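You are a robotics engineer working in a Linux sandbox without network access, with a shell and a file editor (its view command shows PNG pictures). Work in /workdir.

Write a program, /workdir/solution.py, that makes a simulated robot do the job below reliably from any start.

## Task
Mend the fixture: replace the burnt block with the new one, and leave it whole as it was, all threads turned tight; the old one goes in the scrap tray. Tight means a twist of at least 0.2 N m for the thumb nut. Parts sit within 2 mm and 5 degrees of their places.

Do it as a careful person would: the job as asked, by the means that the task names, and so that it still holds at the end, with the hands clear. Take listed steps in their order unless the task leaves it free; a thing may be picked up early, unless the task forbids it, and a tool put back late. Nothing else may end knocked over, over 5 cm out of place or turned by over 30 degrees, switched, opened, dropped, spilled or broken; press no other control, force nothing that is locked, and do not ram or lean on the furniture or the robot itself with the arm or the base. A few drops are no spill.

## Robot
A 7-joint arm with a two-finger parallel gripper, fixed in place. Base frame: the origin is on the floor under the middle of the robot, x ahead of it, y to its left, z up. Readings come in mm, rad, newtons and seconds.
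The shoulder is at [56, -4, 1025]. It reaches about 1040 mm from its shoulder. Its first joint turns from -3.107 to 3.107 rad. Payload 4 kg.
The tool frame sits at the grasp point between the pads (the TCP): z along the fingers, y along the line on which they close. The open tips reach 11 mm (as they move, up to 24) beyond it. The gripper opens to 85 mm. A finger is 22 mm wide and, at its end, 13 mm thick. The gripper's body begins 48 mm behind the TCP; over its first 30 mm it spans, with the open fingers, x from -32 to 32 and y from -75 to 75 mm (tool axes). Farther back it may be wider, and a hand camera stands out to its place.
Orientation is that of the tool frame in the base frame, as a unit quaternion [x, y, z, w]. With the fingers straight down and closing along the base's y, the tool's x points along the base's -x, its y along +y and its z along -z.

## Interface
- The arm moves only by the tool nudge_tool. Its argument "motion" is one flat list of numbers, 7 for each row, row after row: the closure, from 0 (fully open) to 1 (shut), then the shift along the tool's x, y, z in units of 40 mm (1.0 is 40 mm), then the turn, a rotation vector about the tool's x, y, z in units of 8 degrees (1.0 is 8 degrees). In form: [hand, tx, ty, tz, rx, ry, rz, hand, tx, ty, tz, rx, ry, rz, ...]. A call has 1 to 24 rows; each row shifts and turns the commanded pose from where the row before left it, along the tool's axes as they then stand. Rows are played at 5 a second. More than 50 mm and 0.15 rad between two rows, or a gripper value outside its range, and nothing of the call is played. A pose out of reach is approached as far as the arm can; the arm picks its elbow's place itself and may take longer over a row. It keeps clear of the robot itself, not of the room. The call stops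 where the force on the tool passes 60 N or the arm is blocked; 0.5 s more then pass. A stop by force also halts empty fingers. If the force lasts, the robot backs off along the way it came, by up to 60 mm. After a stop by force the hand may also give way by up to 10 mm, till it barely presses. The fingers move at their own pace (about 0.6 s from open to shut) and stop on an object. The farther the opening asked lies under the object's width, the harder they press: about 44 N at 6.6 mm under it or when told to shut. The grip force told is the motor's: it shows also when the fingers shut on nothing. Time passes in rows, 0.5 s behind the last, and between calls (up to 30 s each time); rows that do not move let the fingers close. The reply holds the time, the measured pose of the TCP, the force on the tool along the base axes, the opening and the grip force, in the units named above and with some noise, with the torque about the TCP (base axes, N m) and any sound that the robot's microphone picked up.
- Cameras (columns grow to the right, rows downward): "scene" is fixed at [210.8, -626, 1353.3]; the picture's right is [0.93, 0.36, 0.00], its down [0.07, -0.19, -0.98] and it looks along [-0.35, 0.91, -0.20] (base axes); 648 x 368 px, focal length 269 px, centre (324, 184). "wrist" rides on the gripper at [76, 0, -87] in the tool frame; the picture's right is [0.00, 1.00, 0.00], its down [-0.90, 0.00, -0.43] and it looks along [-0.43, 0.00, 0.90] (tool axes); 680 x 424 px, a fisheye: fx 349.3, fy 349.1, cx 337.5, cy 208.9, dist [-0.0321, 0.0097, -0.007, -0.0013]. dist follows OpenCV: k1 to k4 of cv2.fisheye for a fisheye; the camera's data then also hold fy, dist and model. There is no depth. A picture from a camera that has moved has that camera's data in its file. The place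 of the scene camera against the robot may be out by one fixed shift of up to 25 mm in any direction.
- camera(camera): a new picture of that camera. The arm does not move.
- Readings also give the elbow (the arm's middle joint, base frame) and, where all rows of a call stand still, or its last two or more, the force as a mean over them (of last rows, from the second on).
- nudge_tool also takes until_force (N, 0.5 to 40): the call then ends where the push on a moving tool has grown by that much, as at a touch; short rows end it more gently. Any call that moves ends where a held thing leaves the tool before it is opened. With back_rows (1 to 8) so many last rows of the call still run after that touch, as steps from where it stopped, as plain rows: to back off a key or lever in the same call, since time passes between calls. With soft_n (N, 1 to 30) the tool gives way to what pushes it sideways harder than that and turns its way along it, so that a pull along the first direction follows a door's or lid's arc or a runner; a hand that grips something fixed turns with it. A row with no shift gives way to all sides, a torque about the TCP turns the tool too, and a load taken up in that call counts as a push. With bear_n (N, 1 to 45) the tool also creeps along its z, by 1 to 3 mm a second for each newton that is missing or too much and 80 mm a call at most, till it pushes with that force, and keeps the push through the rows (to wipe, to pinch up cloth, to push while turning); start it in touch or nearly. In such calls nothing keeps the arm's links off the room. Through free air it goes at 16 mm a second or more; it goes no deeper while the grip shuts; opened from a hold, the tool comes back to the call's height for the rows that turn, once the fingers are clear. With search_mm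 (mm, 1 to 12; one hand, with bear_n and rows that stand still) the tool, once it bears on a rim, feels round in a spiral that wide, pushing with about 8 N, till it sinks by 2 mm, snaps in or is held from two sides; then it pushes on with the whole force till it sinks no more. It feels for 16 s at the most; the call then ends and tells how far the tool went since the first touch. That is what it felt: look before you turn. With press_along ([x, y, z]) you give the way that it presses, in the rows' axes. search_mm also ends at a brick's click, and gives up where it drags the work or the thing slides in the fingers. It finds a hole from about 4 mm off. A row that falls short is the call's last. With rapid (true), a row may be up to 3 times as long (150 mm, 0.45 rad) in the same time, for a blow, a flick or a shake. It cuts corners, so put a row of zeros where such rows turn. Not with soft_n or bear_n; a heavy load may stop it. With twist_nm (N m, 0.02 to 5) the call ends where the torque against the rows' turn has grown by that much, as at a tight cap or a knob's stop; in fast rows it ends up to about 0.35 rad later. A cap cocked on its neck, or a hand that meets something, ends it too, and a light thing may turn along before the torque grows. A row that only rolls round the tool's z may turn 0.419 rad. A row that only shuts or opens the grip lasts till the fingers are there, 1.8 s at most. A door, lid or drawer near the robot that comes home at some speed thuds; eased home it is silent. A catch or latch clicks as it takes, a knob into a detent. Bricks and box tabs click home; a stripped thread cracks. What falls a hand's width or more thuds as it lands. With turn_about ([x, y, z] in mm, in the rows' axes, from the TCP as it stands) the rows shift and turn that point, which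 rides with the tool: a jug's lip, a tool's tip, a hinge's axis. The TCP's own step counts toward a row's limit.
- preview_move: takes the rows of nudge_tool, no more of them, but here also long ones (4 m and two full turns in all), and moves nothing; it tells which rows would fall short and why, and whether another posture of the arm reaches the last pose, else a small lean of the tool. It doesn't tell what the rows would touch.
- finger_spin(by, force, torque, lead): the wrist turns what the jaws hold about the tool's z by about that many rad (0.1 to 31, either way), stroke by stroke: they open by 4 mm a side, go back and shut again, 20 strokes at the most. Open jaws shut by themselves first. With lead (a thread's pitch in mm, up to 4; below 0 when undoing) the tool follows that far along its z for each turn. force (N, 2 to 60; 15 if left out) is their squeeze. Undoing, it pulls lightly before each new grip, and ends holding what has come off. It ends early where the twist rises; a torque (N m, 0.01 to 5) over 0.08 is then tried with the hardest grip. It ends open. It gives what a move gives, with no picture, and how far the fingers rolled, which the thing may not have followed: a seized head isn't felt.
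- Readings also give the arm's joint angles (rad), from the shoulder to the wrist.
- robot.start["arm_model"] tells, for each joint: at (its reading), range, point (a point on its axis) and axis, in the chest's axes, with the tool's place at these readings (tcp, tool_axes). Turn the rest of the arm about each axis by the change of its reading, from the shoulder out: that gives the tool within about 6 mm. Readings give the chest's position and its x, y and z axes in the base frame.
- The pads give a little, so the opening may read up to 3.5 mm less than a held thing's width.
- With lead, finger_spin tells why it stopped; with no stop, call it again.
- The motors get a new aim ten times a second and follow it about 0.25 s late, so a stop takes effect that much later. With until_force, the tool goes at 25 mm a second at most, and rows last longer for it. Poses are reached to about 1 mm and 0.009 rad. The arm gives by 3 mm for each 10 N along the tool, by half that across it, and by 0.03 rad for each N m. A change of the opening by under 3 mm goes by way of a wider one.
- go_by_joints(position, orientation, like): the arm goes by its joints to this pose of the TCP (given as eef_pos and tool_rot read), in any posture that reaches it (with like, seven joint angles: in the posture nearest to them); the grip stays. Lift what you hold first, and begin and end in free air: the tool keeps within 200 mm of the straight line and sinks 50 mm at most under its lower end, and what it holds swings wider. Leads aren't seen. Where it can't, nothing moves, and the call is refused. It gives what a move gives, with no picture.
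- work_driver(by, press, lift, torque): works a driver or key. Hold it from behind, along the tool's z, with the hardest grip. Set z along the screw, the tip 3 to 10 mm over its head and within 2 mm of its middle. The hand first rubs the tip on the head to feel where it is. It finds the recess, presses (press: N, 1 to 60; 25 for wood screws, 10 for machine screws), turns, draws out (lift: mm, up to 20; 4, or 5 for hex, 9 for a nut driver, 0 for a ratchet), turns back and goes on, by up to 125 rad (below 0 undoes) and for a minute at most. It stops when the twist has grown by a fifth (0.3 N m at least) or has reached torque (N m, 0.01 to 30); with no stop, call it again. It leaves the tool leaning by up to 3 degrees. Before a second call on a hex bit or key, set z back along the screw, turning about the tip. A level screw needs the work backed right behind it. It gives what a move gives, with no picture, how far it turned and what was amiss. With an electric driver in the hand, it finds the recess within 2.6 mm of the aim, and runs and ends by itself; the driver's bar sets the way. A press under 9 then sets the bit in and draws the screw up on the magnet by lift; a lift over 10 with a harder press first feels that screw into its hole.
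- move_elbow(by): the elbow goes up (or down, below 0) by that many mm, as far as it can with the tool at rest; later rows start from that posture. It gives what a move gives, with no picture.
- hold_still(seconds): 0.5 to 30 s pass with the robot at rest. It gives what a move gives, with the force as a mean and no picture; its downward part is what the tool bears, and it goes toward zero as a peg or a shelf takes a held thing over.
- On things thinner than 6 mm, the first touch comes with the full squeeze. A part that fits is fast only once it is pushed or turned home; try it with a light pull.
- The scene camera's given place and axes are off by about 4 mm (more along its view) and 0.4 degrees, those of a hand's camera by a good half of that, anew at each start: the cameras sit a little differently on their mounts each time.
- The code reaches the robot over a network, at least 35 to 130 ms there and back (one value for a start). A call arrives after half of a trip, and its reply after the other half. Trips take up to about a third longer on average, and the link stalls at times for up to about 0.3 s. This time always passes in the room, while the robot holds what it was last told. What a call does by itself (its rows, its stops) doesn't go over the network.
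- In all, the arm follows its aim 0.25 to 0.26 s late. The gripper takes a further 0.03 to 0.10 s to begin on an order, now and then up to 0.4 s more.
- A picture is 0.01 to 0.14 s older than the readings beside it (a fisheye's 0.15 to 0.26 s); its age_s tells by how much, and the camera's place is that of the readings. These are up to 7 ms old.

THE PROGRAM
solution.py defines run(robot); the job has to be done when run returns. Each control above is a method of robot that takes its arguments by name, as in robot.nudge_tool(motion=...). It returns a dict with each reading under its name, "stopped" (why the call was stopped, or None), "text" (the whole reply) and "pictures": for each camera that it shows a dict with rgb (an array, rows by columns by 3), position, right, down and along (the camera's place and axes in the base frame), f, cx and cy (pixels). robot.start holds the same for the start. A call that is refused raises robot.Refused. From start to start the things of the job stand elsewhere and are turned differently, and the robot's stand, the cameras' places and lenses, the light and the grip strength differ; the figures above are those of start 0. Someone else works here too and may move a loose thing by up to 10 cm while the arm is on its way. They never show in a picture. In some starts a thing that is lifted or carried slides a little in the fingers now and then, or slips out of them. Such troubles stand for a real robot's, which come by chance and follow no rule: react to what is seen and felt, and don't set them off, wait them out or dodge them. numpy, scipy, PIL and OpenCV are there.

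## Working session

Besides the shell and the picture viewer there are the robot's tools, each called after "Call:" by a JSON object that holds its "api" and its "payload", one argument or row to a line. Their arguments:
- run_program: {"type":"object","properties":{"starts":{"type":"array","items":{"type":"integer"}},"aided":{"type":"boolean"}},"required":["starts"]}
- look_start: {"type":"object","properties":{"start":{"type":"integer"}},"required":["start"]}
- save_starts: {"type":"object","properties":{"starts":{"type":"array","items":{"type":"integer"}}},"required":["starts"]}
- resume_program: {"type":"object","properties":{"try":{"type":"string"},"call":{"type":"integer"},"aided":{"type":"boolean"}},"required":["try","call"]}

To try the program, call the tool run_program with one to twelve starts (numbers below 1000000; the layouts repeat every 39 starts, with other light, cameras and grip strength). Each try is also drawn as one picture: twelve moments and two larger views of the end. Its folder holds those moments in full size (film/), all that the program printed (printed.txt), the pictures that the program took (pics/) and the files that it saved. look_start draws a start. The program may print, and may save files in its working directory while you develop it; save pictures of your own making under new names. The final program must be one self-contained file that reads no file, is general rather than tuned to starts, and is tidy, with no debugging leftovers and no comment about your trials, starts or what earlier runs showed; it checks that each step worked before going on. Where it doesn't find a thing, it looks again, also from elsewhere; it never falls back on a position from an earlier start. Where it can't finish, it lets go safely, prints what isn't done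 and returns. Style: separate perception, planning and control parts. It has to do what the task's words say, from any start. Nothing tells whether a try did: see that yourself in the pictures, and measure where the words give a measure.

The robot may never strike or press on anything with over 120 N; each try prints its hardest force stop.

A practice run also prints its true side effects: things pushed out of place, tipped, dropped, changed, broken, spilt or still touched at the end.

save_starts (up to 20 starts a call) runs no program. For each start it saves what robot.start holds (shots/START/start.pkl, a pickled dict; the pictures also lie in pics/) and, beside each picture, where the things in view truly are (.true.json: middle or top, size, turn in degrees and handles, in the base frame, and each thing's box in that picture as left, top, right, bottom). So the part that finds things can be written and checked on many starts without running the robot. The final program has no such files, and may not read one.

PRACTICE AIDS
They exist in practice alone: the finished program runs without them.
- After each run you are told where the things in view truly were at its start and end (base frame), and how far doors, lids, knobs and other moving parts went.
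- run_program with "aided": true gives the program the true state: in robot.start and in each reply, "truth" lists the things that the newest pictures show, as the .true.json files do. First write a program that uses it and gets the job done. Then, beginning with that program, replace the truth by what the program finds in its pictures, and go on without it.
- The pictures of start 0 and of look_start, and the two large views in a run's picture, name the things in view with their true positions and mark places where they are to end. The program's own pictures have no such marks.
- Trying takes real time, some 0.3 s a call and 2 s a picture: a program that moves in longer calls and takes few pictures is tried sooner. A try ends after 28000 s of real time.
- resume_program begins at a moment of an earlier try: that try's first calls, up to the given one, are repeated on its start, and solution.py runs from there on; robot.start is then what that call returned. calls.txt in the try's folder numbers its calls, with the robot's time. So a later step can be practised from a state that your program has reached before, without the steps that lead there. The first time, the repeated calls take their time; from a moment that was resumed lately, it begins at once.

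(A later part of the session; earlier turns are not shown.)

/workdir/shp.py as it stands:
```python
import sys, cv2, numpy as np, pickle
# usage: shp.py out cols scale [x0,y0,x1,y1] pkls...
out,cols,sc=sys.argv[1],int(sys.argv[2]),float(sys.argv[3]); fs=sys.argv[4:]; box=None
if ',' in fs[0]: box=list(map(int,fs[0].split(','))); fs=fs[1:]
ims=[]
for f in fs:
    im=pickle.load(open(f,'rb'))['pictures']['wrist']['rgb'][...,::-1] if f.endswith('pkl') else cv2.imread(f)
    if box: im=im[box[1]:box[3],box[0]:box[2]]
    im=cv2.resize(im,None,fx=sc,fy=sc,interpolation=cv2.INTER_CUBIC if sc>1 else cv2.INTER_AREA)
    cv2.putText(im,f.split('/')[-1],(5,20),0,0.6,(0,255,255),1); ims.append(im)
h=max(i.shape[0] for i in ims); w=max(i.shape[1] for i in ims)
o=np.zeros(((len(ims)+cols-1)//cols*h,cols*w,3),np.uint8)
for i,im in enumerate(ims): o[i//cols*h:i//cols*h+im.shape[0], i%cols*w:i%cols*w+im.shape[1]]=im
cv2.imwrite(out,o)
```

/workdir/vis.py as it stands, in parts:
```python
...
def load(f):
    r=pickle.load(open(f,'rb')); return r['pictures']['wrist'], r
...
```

```bash
cd /workdir && cat > /tmp/a.py <<'E'
import pickle,json,numpy as np,glob
U=np.array([1,-1,0])/2**.5; V=np.array([1,1,0])/2**.5
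for i in range(39):
    s=pickle.load(open(f'shots/{i}/start.pkl','rb'))
    T={}
    for f in glob.glob(f'shots/{i}/pics/*.true.json'):
        j=json.load(open(f)); j=j if isinstance(j,list) else j.get('things',j)
        for t in j:
            if 'centre' in t: T[(t['name'],tuple(t['centre']))]=t
    am=s['arm_model']
    sh=np.array(am['point'][0])+s['chest position']
    out=f"{i:2d} sh={np.round(sh)[:2]} z={s['chest position'][2]:.0f} "
    for (n,c),t in sorted(T.items()):
        if n in('thumb nut','new block','scrap tray'):
            out+=f"{n[:5]}:({np.array(c)@U:.0f},{np.array(c)@V:.0f}) r={np.hypot(*(np.array(c)-sh)[:2]):.0f} "
    print(out)
E
python3 /tmp/a.py
```

```text
 0 sh=[60. -0.] z=1025 new b:(49,513) r=470 scrap:(181,607) r=581 thumb:(-176,523) r=528 thumb:(-84,523) r=497 
 1 sh=[60. -0.] z=1025 new b:(-103,646) r=621 thumb:(-276,523) r=577 thumb:(-184,523) r=532 
 2 sh=[60.  0.] z=1025 new b:(-62,578) r=546 thumb:(-226,623) r=639 thumb:(-134,623) r=607 
 3 sh=[60.  0.] z=1025 new b:(68,639) r=597 scrap:(208,687) r=666 thumb:(-176,573) r=574 thumb:(-84,573) r=546 
 4 sh=[60.  0.] z=1025 new b:(-42,583) r=548 scrap:(140,611) r=577 thumb:(-226,573) r=595 thumb:(-134,573) r=559 
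 5 sh=[60. -0.] z=1025 new b:(-105,738) r=711 scrap:(55,748) r=706 thumb:(-276,623) r=662 thumb:(-185,623) r=623 
 6 sh=[60. -0.] z=1025 new b:(-197,499) r=516 scrap:(-68,595) r=564 thumb:(-376,523) r=638 thumb:(-284,523) r=581 
 7 sh=[60. -0.] z=1025 new b:(-58,676) r=642 scrap:(82,621) r=580 thumb:(-276,573) r=619 thumb:(-184,573) r=577 
 8 sh=[60.  0.] z=1025 new b:(-79,755) r=723 scrap:(98,706) r=666 thumb:(-276,623) r=662 thumb:(-185,623) r=623 
 9 sh=[60.  0.] z=1025 new b:(23,517) r=475 scrap:(136,591) r=557 thumb:(-176,523) r=527 thumb:(-84,523) r=496 
10 sh=[60.  0.] z=1025 new b:(-120,643) r=622 thumb:(-326,623) r=688 thumb:(-234,623) r=643 
11 sh=[60.  0.] z=1025 new b:(-118,702) r=679 thumb:(-326,623) r=687 thumb:(-234,623) r=643 
12 sh=[60. -0.] z=1025 new b:(-249,424) r=480 scrap:(-100,526) r=504 thumb:(-375,473) r=600 thumb:(-284,473) r=540 
13 sh=[60. -0.] z=1025 new b:(-77,675) r=644 scrap:(42,653) r=610 thumb:(-326,573) r=647 thumb:(-234,573) r=599 
14 sh=[60. -0.] z=1025 new b:(21,498) r=456 scrap:(54,658) r=616 thumb:(-176,523) r=528 thumb:(-84,523) r=497 
15 sh=[60. -0.] z=1025 new b:(-15,579) r=540 scrap:(130,573) r=538 thumb:(-226,523) r=551 thumb:(-134,523) r=512 
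16 sh=[60.  0.] z=1025 new b:(-88,615) r=587 scrap:(57,623) r=581 thumb:(-276,523) r=576 thumb:(-184,523) r=531 
17 sh=[60.  0.] z=1025 new b:(-156,451) r=454 scrap:(45,583) r=540 thumb:(-326,473) r=567 thumb:(-234,473) r=512 
18 sh=[60.  0.] z=1025 new b:(-2,429) r=389 thumb:(-226,473) r=507 thumb:(-134,473) r=465 
19 sh=[60. -0.] z=1025 new b:(-56,576) r=543 scrap:(88,542) r=501 thumb:(-276,473) r=536 thumb:(-185,473) r=487 
20 sh=[60.  0.] z=1025 new b:(-144,691) r=674 thumb:(-326,623) r=687 thumb:(-234,623) r=643 
21 sh=[60.  0.] z=1025 new b:(-32,535) r=498 thumb:(-276,523) r=576 thumb:(-184,523) r=531 
22 sh=[60.  0.] z=1025 new b:(-146,634) r=621 scrap:(21,657) r=615 thumb:(-326,573) r=646 thumb:(-234,573) r=599 
23 sh=[60.  0.] z=1025 new b:(-32,596) r=559 scrap:(88,672) r=632 thumb:(-226,573) r=594 thumb:(-134,573) r=559 
24 sh=[60.  0.] z=1025 new b:(-34,597) r=560 scrap:(121,614) r=577 thumb:(-226,573) r=594 thumb:(-134,573) r=559 
25 sh=[60.  0.] z=1025 new b:(16,485) r=444 scrap:(97,602) r=562 thumb:(-176,523) r=528 thumb:(-84,523) r=497 
26 sh=[60. -0.] z=1025 new b:(-79,563) r=535 scrap:(101,558) r=519 thumb:(-276,523) r=577 thumb:(-184,523) r=532 
27 sh=[60.  0.] z=1025 new b:(-105,524) r=504 thumb:(-276,523) r=577 thumb:(-184,523) r=531 
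28 sh=[60. -0.] z=1025 new b:(-50,719) r=683 scrap:(70,653) r=611 thumb:(-226,573) r=595 thumb:(-134,573) r=559 
29 sh=[60.  0.] z=1025 new b:(13,559) r=517 scrap:(199,520) r=503 thumb:(-176,473) r=483 thumb:(-84,473) r=449 
30 sh=[60.  0.] z=1025 new b:(-134,584) r=570 thumb:(-326,573) r=646 thumb:(-234,573) r=599 
31 sh=[60.  0.] z=1025 new b:(-146,592) r=581 scrap:(-42,738) r=701 thumb:(-326,623) r=688 thumb:(-234,623) r=643 
32 sh=[60.  0.] z=1025 new b:(-469,617) r=769 thumb:(-376,523) r=637 thumb:(-284,523) r=581 
33 sh=[60.  0.] z=1025 new b:(-7,682) r=641 scrap:(145,678) r=644 thumb:(-226,623) r=639 thumb:(-134,623) r=607 
34 sh=[60.  0.] z=1025 new b:(-80,641) r=611 scrap:(88,680) r=639 thumb:(-276,623) r=662 thumb:(-185,623) r=623 
35 sh=[60. -0.] z=1025 new b:(16,605) r=564 thumb:(-176,523) r=528 thumb:(-84,523) r=497 
36 sh=[60.  0.] z=1025 new b:(-164,515) r=515 scrap:(-135,636) r=619 thumb:(-376,523) r=637 thumb:(-284,523) r=581 
37 sh=[60.  0.] z=1025 new b:(-173,560) r=560 scrap:(-8,507) r=467 thumb:(-375,473) r=600 thumb:(-284,473) r=540 
38 sh=[60.  0.] z=1025 new b:(-89,686) r=657 scrap:(39,678) r=636 thumb:(-326,573) r=646 thumb:(-234,573) r=599 
```

```bash
cd /workdir
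python3 shp.py /tmp/a.png 3 0.75 runs/010_start39/v0*.pkl runs/010_start48/v03*.pkl
```

```text
(no output)
```

View /tmp/a.png

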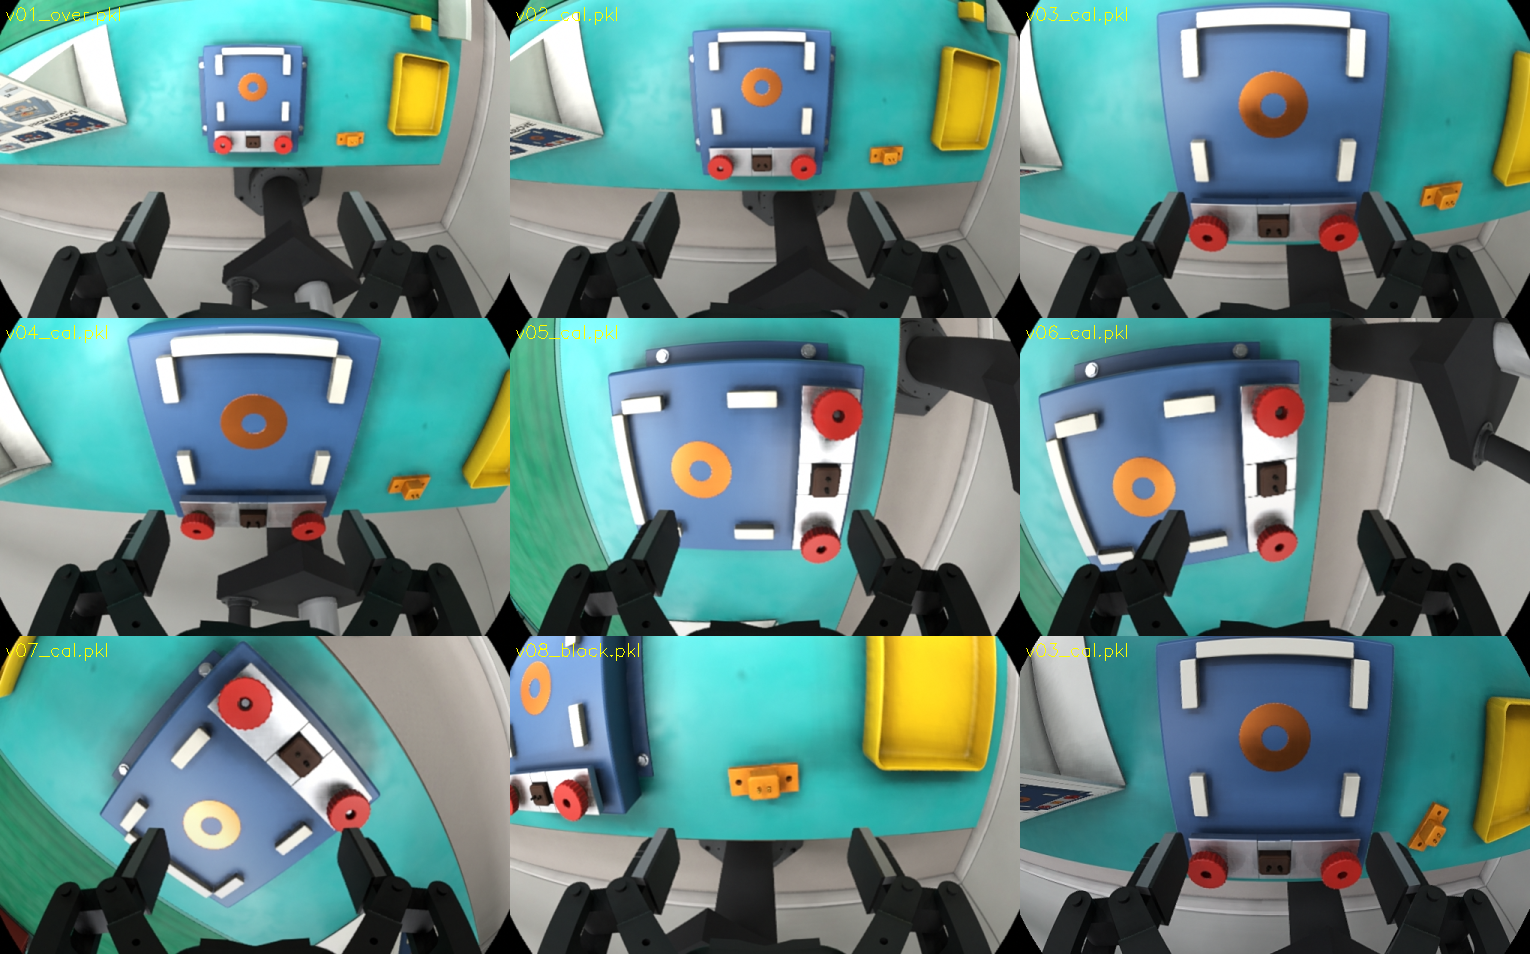

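```bash
cd /workdir && python3 - <<'E'
import pickle,cv2,numpy as np
def crop(f,b,s):
    im=pickle.load(open(f,'rb'))['pictures']['wrist']['rgb'][...,::-1]
    return cv2.resize(im[b[1]:b[3],b[0]:b[2]],None,fx=s,fy=s,interpolation=cv2.INTER_CUBIC)
a=crop('runs/010_start39/v07_cal.pkl',(270,20,520,280),3.6)
b=crop('runs/010_start39/v08_block.pkl',(275,150,400,230),5.8)
c=crop('runs/010_start48/v08_block.pkl',(275,130,400,211),5.8)
o=np.zeros((940,900+725,3),np.uint8); o[:a.shape[0],:900]=a; o[:b.shape[0],900:900+b.shape[1]]=b; o[468:468+c.shape[0],900:900+c.shape[1]]=c
cv2.imwrite('/tmp/a.png',o)
E
ls runs/007_start35 runs/005_start35 runs/003_start35 runs/008_start35 runs/009_start35 | tr '\n' ' '
```

```text
runs/003_start35: calls.txt film film.png pics printed.txt solution.py v01_top.pkl v02_top.pkl v03_top.pkl v04_top.pkl v05_top.pkl v06_block.pkl v07_leaf.pkl v08_leaf.pkl v09_leaf.pkl v10_leaf.pkl  runs/005_start35: calls.txt film film.png pics printed.txt solution.py v01_far.pkl v02_nut.pkl v03_nutlow.pkl v04_held.pkl v05_spun.pkl v06_spun.pkl v07_spun.pkl v08_spun.pkl v09_off.pkl  runs/007_start35: calls.txt film film.png pics printed.txt solution.py v01_parked.pkl v02_off.pkl v03_nonuts.pkl v04_nonuts.pkl v05_plateheld.pkl v06_plateup.pkl v07_plateup.pkl v08_platedown.pkl v09_noplate.pkl v10_noplate.pkl v11_blockheld.pkl v12_blockup.pkl v13_blockup.pkl v14_tray.pkl v15_bare.pkl v16_bare.pkl v17_bare.pkl v18_bare.pkl  runs/008_start35: calls.txt film film.png pics printed.txt solution.py v01_inhand.pkl v02_touch.pkl v03_touch.pkl v04_touch.pkl v05_touch.pkl v06_on.pkl v07_on.pkl v08_on.pkl v09_on.pkl v10_end.pkl v11_end.pkl  runs/009_start35: calls.txt film film.png pics printed.txt solution.py v01_searched.pkl v02_on.pkl v03_on.pkl v04_on.pkl v05_on.pkl v06_on.pkl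 v07_on.pkl v08_end.pkl v09_end.pkl 
```

View /tmp/a.png

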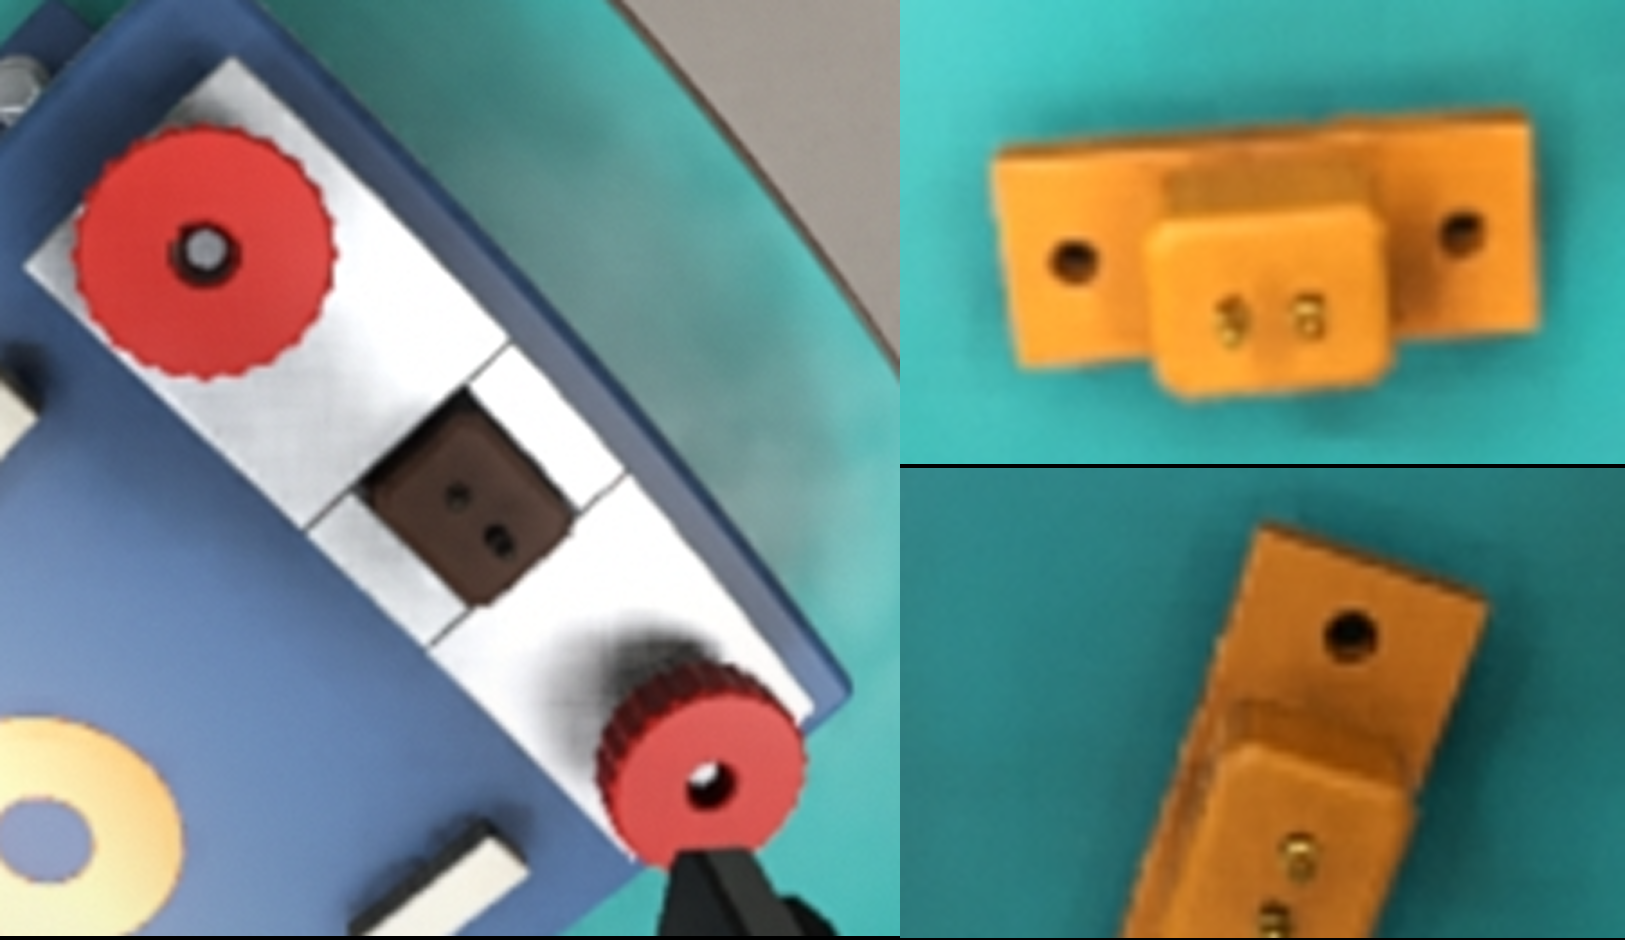

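```bash
cd /workdir && python3 shp.py /tmp/a.png 3 1.35 150,90,530,340 runs/007_start35/v0[3-9]*.pkl runs/007_start35/v1[0-3]*.pkl runs/008_start35/v01*.pkl
```

```text
(no output)
```

View /tmp/a.png

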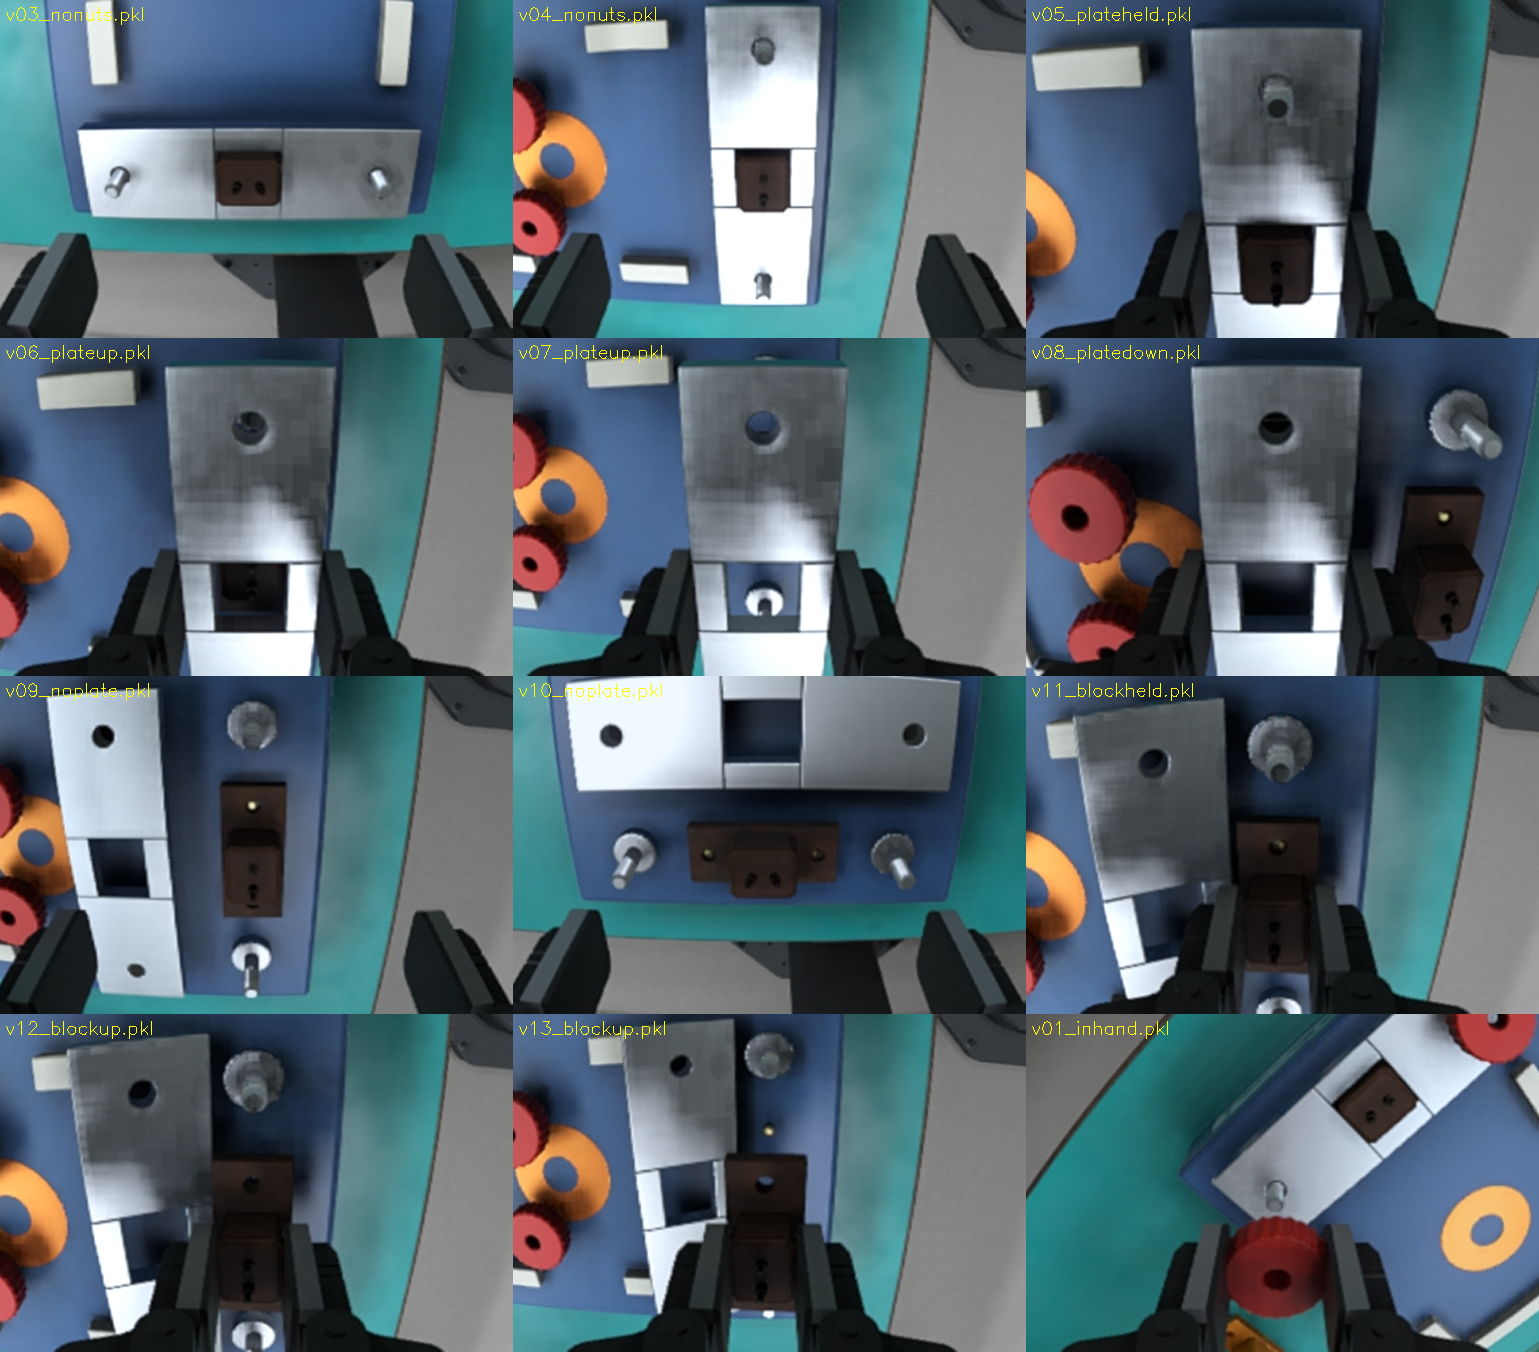

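```bash
cd /workdir && df -h . | tail -1 && du -sh runs && ls runs/010_start44/pics | head -8 && cat runs/010_start44/pics/$(ls runs/010_start44/pics | grep json | sed -n 3p) && python3 - <<'E'
import pickle,cv2,numpy as np,glob,json
r=pickle.load(open('runs/010_start44/v01_over.pkl','rb'))
p=r['pictures']['wrist']; print({k:v for k,v in p.items() if k!='rgb'}); print(r.keys()); print(r['last']['text'][:900])
for f in sorted(glob.glob('runs/010_start44/pics/*wrist.png'))[:3]:
    print(f,np.abs(cv2.imread(f)[...,::-1].astype(int)-p['rgb']).max())
ys=[]
for i in range(39):
    for f in glob.glob(f'shots/{i}/pics/*.true.json'):
        j=json.load(open(f)); j=j if isinstance(j,list) else j.get('things',j)
        b=[t for t in j if t['name']=='new block' and 'yaw' in t]
        if b: ys.append(b[0]['yaw']); break
print(sorted(ys))
E
```

```text
/dev/vda        252G  1.8G   80G   3% /
284M	runs
000_scene.json
000_scene.png
000_wrist.json
000_wrist.png
006_wrist.json
006_wrist.png
008_wrist.json
008_wrist.png
{"position": [307.5, 652.8, 1179.2], "right": [0.709, -0.7052, -0.0], "down": [-0.6369, -0.6404, 0.4291], "along": [-0.3026, -0.3042, -0.9033], "f": 349.3, "cx": 337.5, "cy": 208.9, "fy": 349.1, "dist": [-0.0321, 0.0097, -0.007, -0.0013], "model": "fisheye", "age_s": 0.173}{'position': array([ 307.5,  652.8, 1179.2]), 'right': array([ 0.709 , -0.7052, -0.    ]), 'down': array([-0.6369, -0.6404,  0.4291]), 'along': array([-0.3026, -0.3042, -0.9033]), 'f': 349.3, 'cx': 337.5, 'cy': 208.9, 'fy': 349.1, 'dist': array([-0.0321,  0.0097, -0.007 , -0.0013]), 'model': 'fisheye', 'age_s': 0.173}
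dict_keys(['stopped', 'text', 'taken', 'truth', 'pictures', 'last'])
t: 7.7
eef_pos: [253.7, 599.6, 1092.0]
tool_rot: [0.924, 0.384, 0.0, 0.001]
wrist_force: [0.9, -0.1, -0.4]
mean force: [-0.08, -0.15, -0.03]
moment: [0.0, 0.0, 0.02]
finger_gap: 84.9
grip_force: 0.1
joint angles: [1.307, 0.981, 0.77, 0.127, -0.716, 2.068, -0.419]
elbow: [158.9, 335.9, 1254.7]
joints allow a turn about the tool's z of: [2.618, -3.491]
chest position: [0.0, 0.1, 1024.8]
chest axes: [[1.0, 0.0, 0.0], [0.0, 1.0, 0.0], [0.0, 0.0, 1.0]]
runs/010_start44/pics/000_wrist.png 206
runs/010_start44/pics/006_wrist.png 0
runs/010_start44/pics/008_wrist.png 204
[-160.0, -155.0, -154.0, -151.0, -146.0, -139.0, -137.0, -122.0, -113.0, -94.0, -84.0, -71.0, -61.0, -60.0, -52.0, -48.0, -36.0, -27.0, -21.0, -20.0, 13.0, 18.0, 22.0, 35.0, 58.0, 60.0, 94.0, 107.0, 108.0, 110.0, 114.0, 124.0, 138.0, 139.0, 140.0, 145.0, 145.0, 156.0, 167.0]
```

```bash
mkdir -p /workdir/src && cd /workdir && cat > src/10_geometry.py <<'E'
"""Mend the fixture: swap its burnt block for the new one and screw the clamp plate down again.

Lengths are in mm, angles in rad, poses are 4 x 4 matrices in the robot's base frame.
The parts of this file: geometry, models of the parts, perception, planning, control, the job.
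"""
import cv2
import numpy as np
from scipy.spatial.transform import Rotation

# ----------------------------------------------------------------------------------------------
# Geometry
# ----------------------------------------------------------------------------------------------

UP = np.array([0.0, 0.0, 1.0])
DEG = np.pi / 180


def pose(place=(0, 0, 0), turn=(0, 0, 0)):
    """A pose from a place and a rotation vector or matrix."""
    turn = np.asarray(turn, float)
    result = np.eye(4)
    result[:3, :3] = turn if turn.ndim == 2 else Rotation.from_rotvec(turn).as_matrix()
    result[:3, 3] = place
    return result


def level(x, y, z, yaw=0.0):
    return pose((x, y, z), (0, 0, yaw))


def inverse(frame):
    return pose(-frame[:3, :3].T @ frame[:3, 3], frame[:3, :3].T)


def apply(frame, points):
    return np.asarray(points, float) @ frame[:3, :3].T + frame[:3, 3]


def shifted(frame, shift):
    return pose(frame[:3, 3] + shift, frame[:3, :3])


def rotvec(matrix):
    return Rotation.from_matrix(matrix[:3, :3]).as_rotvec()


def heading(vector):
    return np.arctan2(vector[1], vector[0])


def tilt(frame):
    """The angle between a frame's z axis and the vertical, upward."""
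    return np.arccos(np.clip(frame[2, 2], -1, 1))


def wrap(angle, period=2 * np.pi):
    return (angle + period / 2) % period - period / 2


def unit(vectors):
    return vectors / np.maximum(np.linalg.norm(vectors, axis=-1, keepdims=True), 1e-9)


def apart(a, b):
    """The level distance between two poses."""
    return np.hypot(*(a[:2, 3] - b[:2, 3]))


E
cat > dev/lib0.py <<'E'
exec(open('/workdir/src/10_geometry.py').read())
import pickle,glob
class View:
    def __init__(s,pic):
        s.rgb=pic['rgb'].astype(np.float32)
        ax=np.column_stack([pic['right'],pic['down'],pic['along']])
        s.nominal=pose(pic['position'],Rotation.from_matrix(ax).as_matrix())
        s.focal=np.array([pic['f'],pic['fy']]); s.centre=np.array([pic['cx'],pic['cy']]); s.dist=np.array(pic['dist'])
    def pixels(s,q):
        r=np.hypot(q[...,0],q[...,1]); th=np.arctan2(r,q[...,2])
        d=th*np.polyval([*s.dist[::-1],1],th*th)/np.maximum(r,1e-9)
        return q[...,:2]*d[...,None]*s.focal+s.centre
def edge_offsets(image,uv,normal,reach):
    steps=np.arange(-reach-1.5,reach+1.51,0.5)
    along=normal[:,::-1]*[1,-1]
    line=uv[:,None]+steps[:,None]*normal[:,None]
    prof=sum(cv2.remap(image,(line+k*along[:,None]).astype(np.float32),None,cv2.INTER_CUBIC) for k in (-0.7,0,0.7))/3
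    g=np.linalg.norm(prof[:,2:]-prof[:,:-2],axis=2); steps=steps[1:-1]
    peak=(g[:,1:-1]>=g[:,2:])&(g[:,1:-1]>=g[:,:-2])
    sc=np.where(peak,g[:,1:-1]*np.exp(-0.5*(steps[1:-1]/reach)**2),0)
    i=sc.argmax(1)+1; n=np.arange(len(i))
    a,b,c=g[n,i-1],g[n,i],g[n,i+1]
    off=steps[i]+0.5*np.clip(0.5*(a-c)/np.minimum(a-2*b+c,-1e-6),-1,1)
    return off,np.where(sc.max(1)>0,b,0)
def circle(c,r,n):
    a=np.arange(n)*2*np.pi/n; d=np.stack([np.cos(a),np.sin(a),0*a],1)
    return np.array(c)+r*d, np.stack([-np.sin(a),np.cos(a),0*a],1)
def line(a,b,n):
    a=np.array(a,float);b=np.array(b,float);t=(np.arange(n)+1)/(n+1)
    return a+t[:,None]*(b-a),np.tile(unit(b-a),(n,1))
def rect(x0,x1,y0,y1,z,nx,ny):
    return [line((x0,y0,z),(x1,y0,z),nx),line((x0,y1,z),(x1,y1,z),nx),line((x0,y0,z),(x0,y1,z),ny),line((x1,y0,z),(x1,y1,z),ny)]
E
cat > dev/calib.py <<'E'
import sys,re
exec(open('/workdir/dev/lib0.py').read())
from scipy.optimize import least_squares
names='rv rz ro ri bz br gz g0 g1 f0 f1 b0 b1 pz pl pw'.split()
M0=np.array([87,0.2,22,8,31,3.5,7,46,54,35,61,112,138,14,60,18.])
def model(m):
    d=dict(zip(names,m)); E=[circle((0,d['rv'],d['rz']),d['ro'],40),circle((0,d['rv'],d['rz']),d['ri'],20)]
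    for s in(-1,1):
        E.append(circle((46*s,0,d['bz']),d['br'],16))
        E+=rect(s*d['g0'],s*d['g1'],d['f0'],d['f1'],d['gz'],3,8)+rect(s*d['g0'],s*d['g1'],d['b0'],d['b1'],d['gz'],3,8)
    for s in(-1,1):
        E+= [line((-30,s*d['pw'],d['pz']),(30,s*d['pw'],d['pz']),20)]
    return np.vstack([e[0] for e in E]),np.vstack([e[1] for e in E]),np.concatenate([[i]*len(e[0]) for i,e in enumerate(E)])
S=[]
for st in range(39,51):
    d=f'/workdir/runs/010_start{st}'
    c=eval(re.search(r'TRUTH (\[.*?\])',open(d+'/printed.txt').read()).group(1))
    S.append((st,level(c[0],c[1],785,-45*DEG),[View(pickle.load(open(f,'rb'))['pictures']['wrist']) for f in sorted(glob.glob(d+'/v0[2-7]*.pkl'))]))
def proj(v,F,h,P): return v.pixels(apply(inverse(v.nominal@pose(h[:3],h[3:]))@F,P))
m=M0.copy(); H=np.zeros((len(S),6))
for it,reach in enumerate([9,7,5,4,3,2,2]):
    P,T,G=model(m); obs=[]
    for k,(st,F,vs) in enumerate(S):
        o=[]
        for v in vs:
            uv=proj(v,F,H[k],P); t=unit(proj(v,F,H[k],P+0.1*T)-uv); n=t[:,::-1]*[1,-1]
            off,g=edge_offsets(v.rgb,uv,n,reach)
            ok=(g>12)&(uv[:,0]>10)&(uv[:,0]<670)&(uv[:,1]>5)&(uv[:,1]<400)
            if it<2: ok&=G<2
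            o.append((ok,uv[ok]+off[ok,None]*n[ok],n[ok]))
        obs.append(o)
    def res1(k,h,P):
        st,F,vs=S[k]
        return np.concatenate([((proj(v,F,h,P[ok])-q)*n).sum(1) for v,(ok,q,n) in zip(vs,obs[k])])
    free=np.arange(len(m)) if it>=2 else np.array([0,2,3])
    for inner in range(4):
        N=len(free)+H.size; A=np.zeros((N,N)); b=np.zeros(N); P=model(m)[0]
        Pd=[]
        for j in free:
            mm=m.copy(); mm[j]+=1e-3; Pd.append(model(mm)[0])
        rms=[]
        for k in range(len(S)):
            r=res1(k,H[k],P); J=[(res1(k,H[k],p)-r)/1e-3 for p in Pd]
            for j in range(6):
                h=H[k].copy(); h[j]+=1e-5; J.append((res1(k,h,P)-r)/1e-5)
            J=np.array(J).T; w=1/(1+(r/(reach*0.15))**2); idx=np.r_[np.arange(len(free)),len(free)+6*k+np.arange(6)]
            A[np.ix_(idx,idx)]+=J.T@(J*w[:,None]); b[idx]+=J.T@(w*r); rms.append(np.median(abs(r))*1.48)
        pr=np.r_[np.full(len(free),1/3.**2),np.tile(1/np.array([3,3,3,.006,.006,.006])**2,len(S))]
        x=np.r_[(m-M0)[free],H.ravel()]
        dx=-np.linalg.solve(A+np.diag(pr),b+pr*x); m[free]+=dx[:len(free)]; H+=dx[len(free):].reshape(-1,6)
    print(reach,dict(zip(names,m.round(2).tolist())),np.round(rms,2))
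np.set_printoptions(suppress=True,linewidth=150)
print(np.c_[H[:,:3],H[:,3:]/DEG].round(2))
pickle.dump((m,H),open('/tmp/cal.pkl','wb'))
P,T,G=model(m); k=0; ims=[]
for v in S[k][2]:
    im=cv2.resize(v.rgb[...,::-1].astype(np.uint8),None,fx=3,fy=3,interpolation=cv2.INTER_CUBIC)
    for p in proj(v,S[k][1],H[k],P): cv2.circle(im,tuple(np.round((p+0.5)*3-0.5).astype(int).tolist()),1,(0,255,0),-1)
    ims.append(im)
cv2.imwrite('/tmp/a.png',np.hstack([ims[1][0:1050,600:1450],ims[3][100:1150,600:1450]]))
E
python3 dev/calib.py
```

```text
9 {'rv': 84.16, 'rz': 0.2, 'ro': 21.67, 'ri': 7.76, 'bz': 31.0, 'br': 3.5, 'gz': 7.0, 'g0': 46.0, 'g1': 54.0, 'f0': 35.0, 'f1': 61.0, 'b0': 112.0, 'b1': 138.0, 'pz': 14.0, 'pl': 60.0, 'pw': 18.0} [0.57 0.54 0.56 0.54 0.64 0.32 0.32 0.39 0.34 0.62 0.32 0.64]
7 {'rv': 83.96, 'rz': 0.2, 'ro': 21.77, 'ri': 8.03, 'bz': 31.0, 'br': 3.5, 'gz': 7.0, 'g0': 46.0, 'g1': 54.0, 'f0': 35.0, 'f1': 61.0, 'b0': 112.0, 'b1': 138.0, 'pz': 14.0, 'pl': 60.0, 'pw': 18.0} [0.4  0.62 0.32 0.56 0.3  0.31 0.25 0.4  0.33 0.44 0.23 0.56]
5 {'rv': 83.89, 'rz': 0.62, 'ro': 21.74, 'ri': 8.01, 'bz': 30.55, 'br': 3.36, 'gz': 6.8, 'g0': 45.02, 'g1': 54.74, 'f0': 32.33, 'f1': 61.84, 'b0': 111.31, 'b1': 135.35, 'pz': 13.6, 'pl': 60.0, 'pw': 17.9} [0.61 1.14 0.68 0.69 0.66 0.47 0.63 0.65 0.51 0.62 0.51 0.54]
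4 {'rv': 83.86, 'rz': 0.69, 'ro': 21.73, 'ri': 8.0, 'bz': 30.54, 'br': 3.39, 'gz': 6.89, 'g0': 44.98, 'g1': 54.74, 'f0': 32.19, 'f1': 61.86, 'b0': 110.22, 'b1': 134.76, 'pz': 13.66, 'pl': 60.0, 'pw': 17.89} [0.55 0.97 0.64 0.63 0.58 0.47 0.6  0.63 0.52 0.6  0.51 0.52]
3 {'rv': 83.84, 'rz': 0.75, 'ro': 21.73, 'ri': 8.0, 'bz': 30.57, 'br': 3.4, 'gz': 6.96, 'g0': 44.97, 'g1': 54.72, 'f0': 32.17, 'f1': 61.86, 'b0': 109.98, 'b1': 134.62, 'pz': 13.74, 'pl': 60.0, 'pw': 17.89} [0.55 0.95 0.63 0.61 0.57 0.45 0.58 0.62 0.49 0.58 0.47 0.49]
2 {'rv': 83.84, 'rz': 0.78, 'ro': 21.73, 'ri': 7.99, 'bz': 30.59, 'br': 3.41, 'gz': 6.99, 'g0': 44.96, 'g1': 54.72, 'f0': 32.16, 'f1': 61.86, 'b0': 110.04, 'b1': 134.6, 'pz': 13.79, 'pl': 60.0, 'pw': 17.88} [0.54 0.92 0.63 0.59 0.53 0.43 0.55 0.61 0.49 0.56 0.44 0.49]
2 {'rv': 83.84, 'rz': 0.79, 'ro': 21.73, 'ri': 7.99, 'bz': 30.6, 'br': 3.41, 'gz': 7.01, 'g0': 44.96, 'g1': 54.71, 'f0': 32.16, 'f1': 61.87, 'b0': 110.06, 'b1': 134.6, 'pz': 13.82, 'pl': 60.0, 'pw': 17.88} [0.53 0.9  0.63 0.6  0.53 0.43 0.55 0.61 0.47 0.55 0.43 0.49]
[[-0.57  2.32 -1.24  0.12  0.14 -0.07]
 [ 0.22  0.72  1.78 -0.46 -0.14  0.08]
 [-0.24  2.19 -2.99 -0.24  0.37 -0.26]
 [ 1.   -2.92 -0.27 -0.21  0.42  0.25]
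 [-0.05 -2.69 -2.17 -0.25  0.22  0.07]
 [-1.11  0.25  1.38 -0.25  0.17 -0.02]
 [ 1.78  0.53 -1.2  -0.39  0.31 -0.37]
 [-1.15  0.65  1.19 -0.04  0.07 -0.29]
 [-0.91  0.72  4.22 -0.25  0.08  0.  ]
 [-2.26  0.87  6.28  0.12  0.05  0.07]
 [ 0.17  1.04 -0.12 -0.12  0.14 -0.13]
 [-3.31 -0.5   0.6  -0.18  0.39 -0.21]]
```

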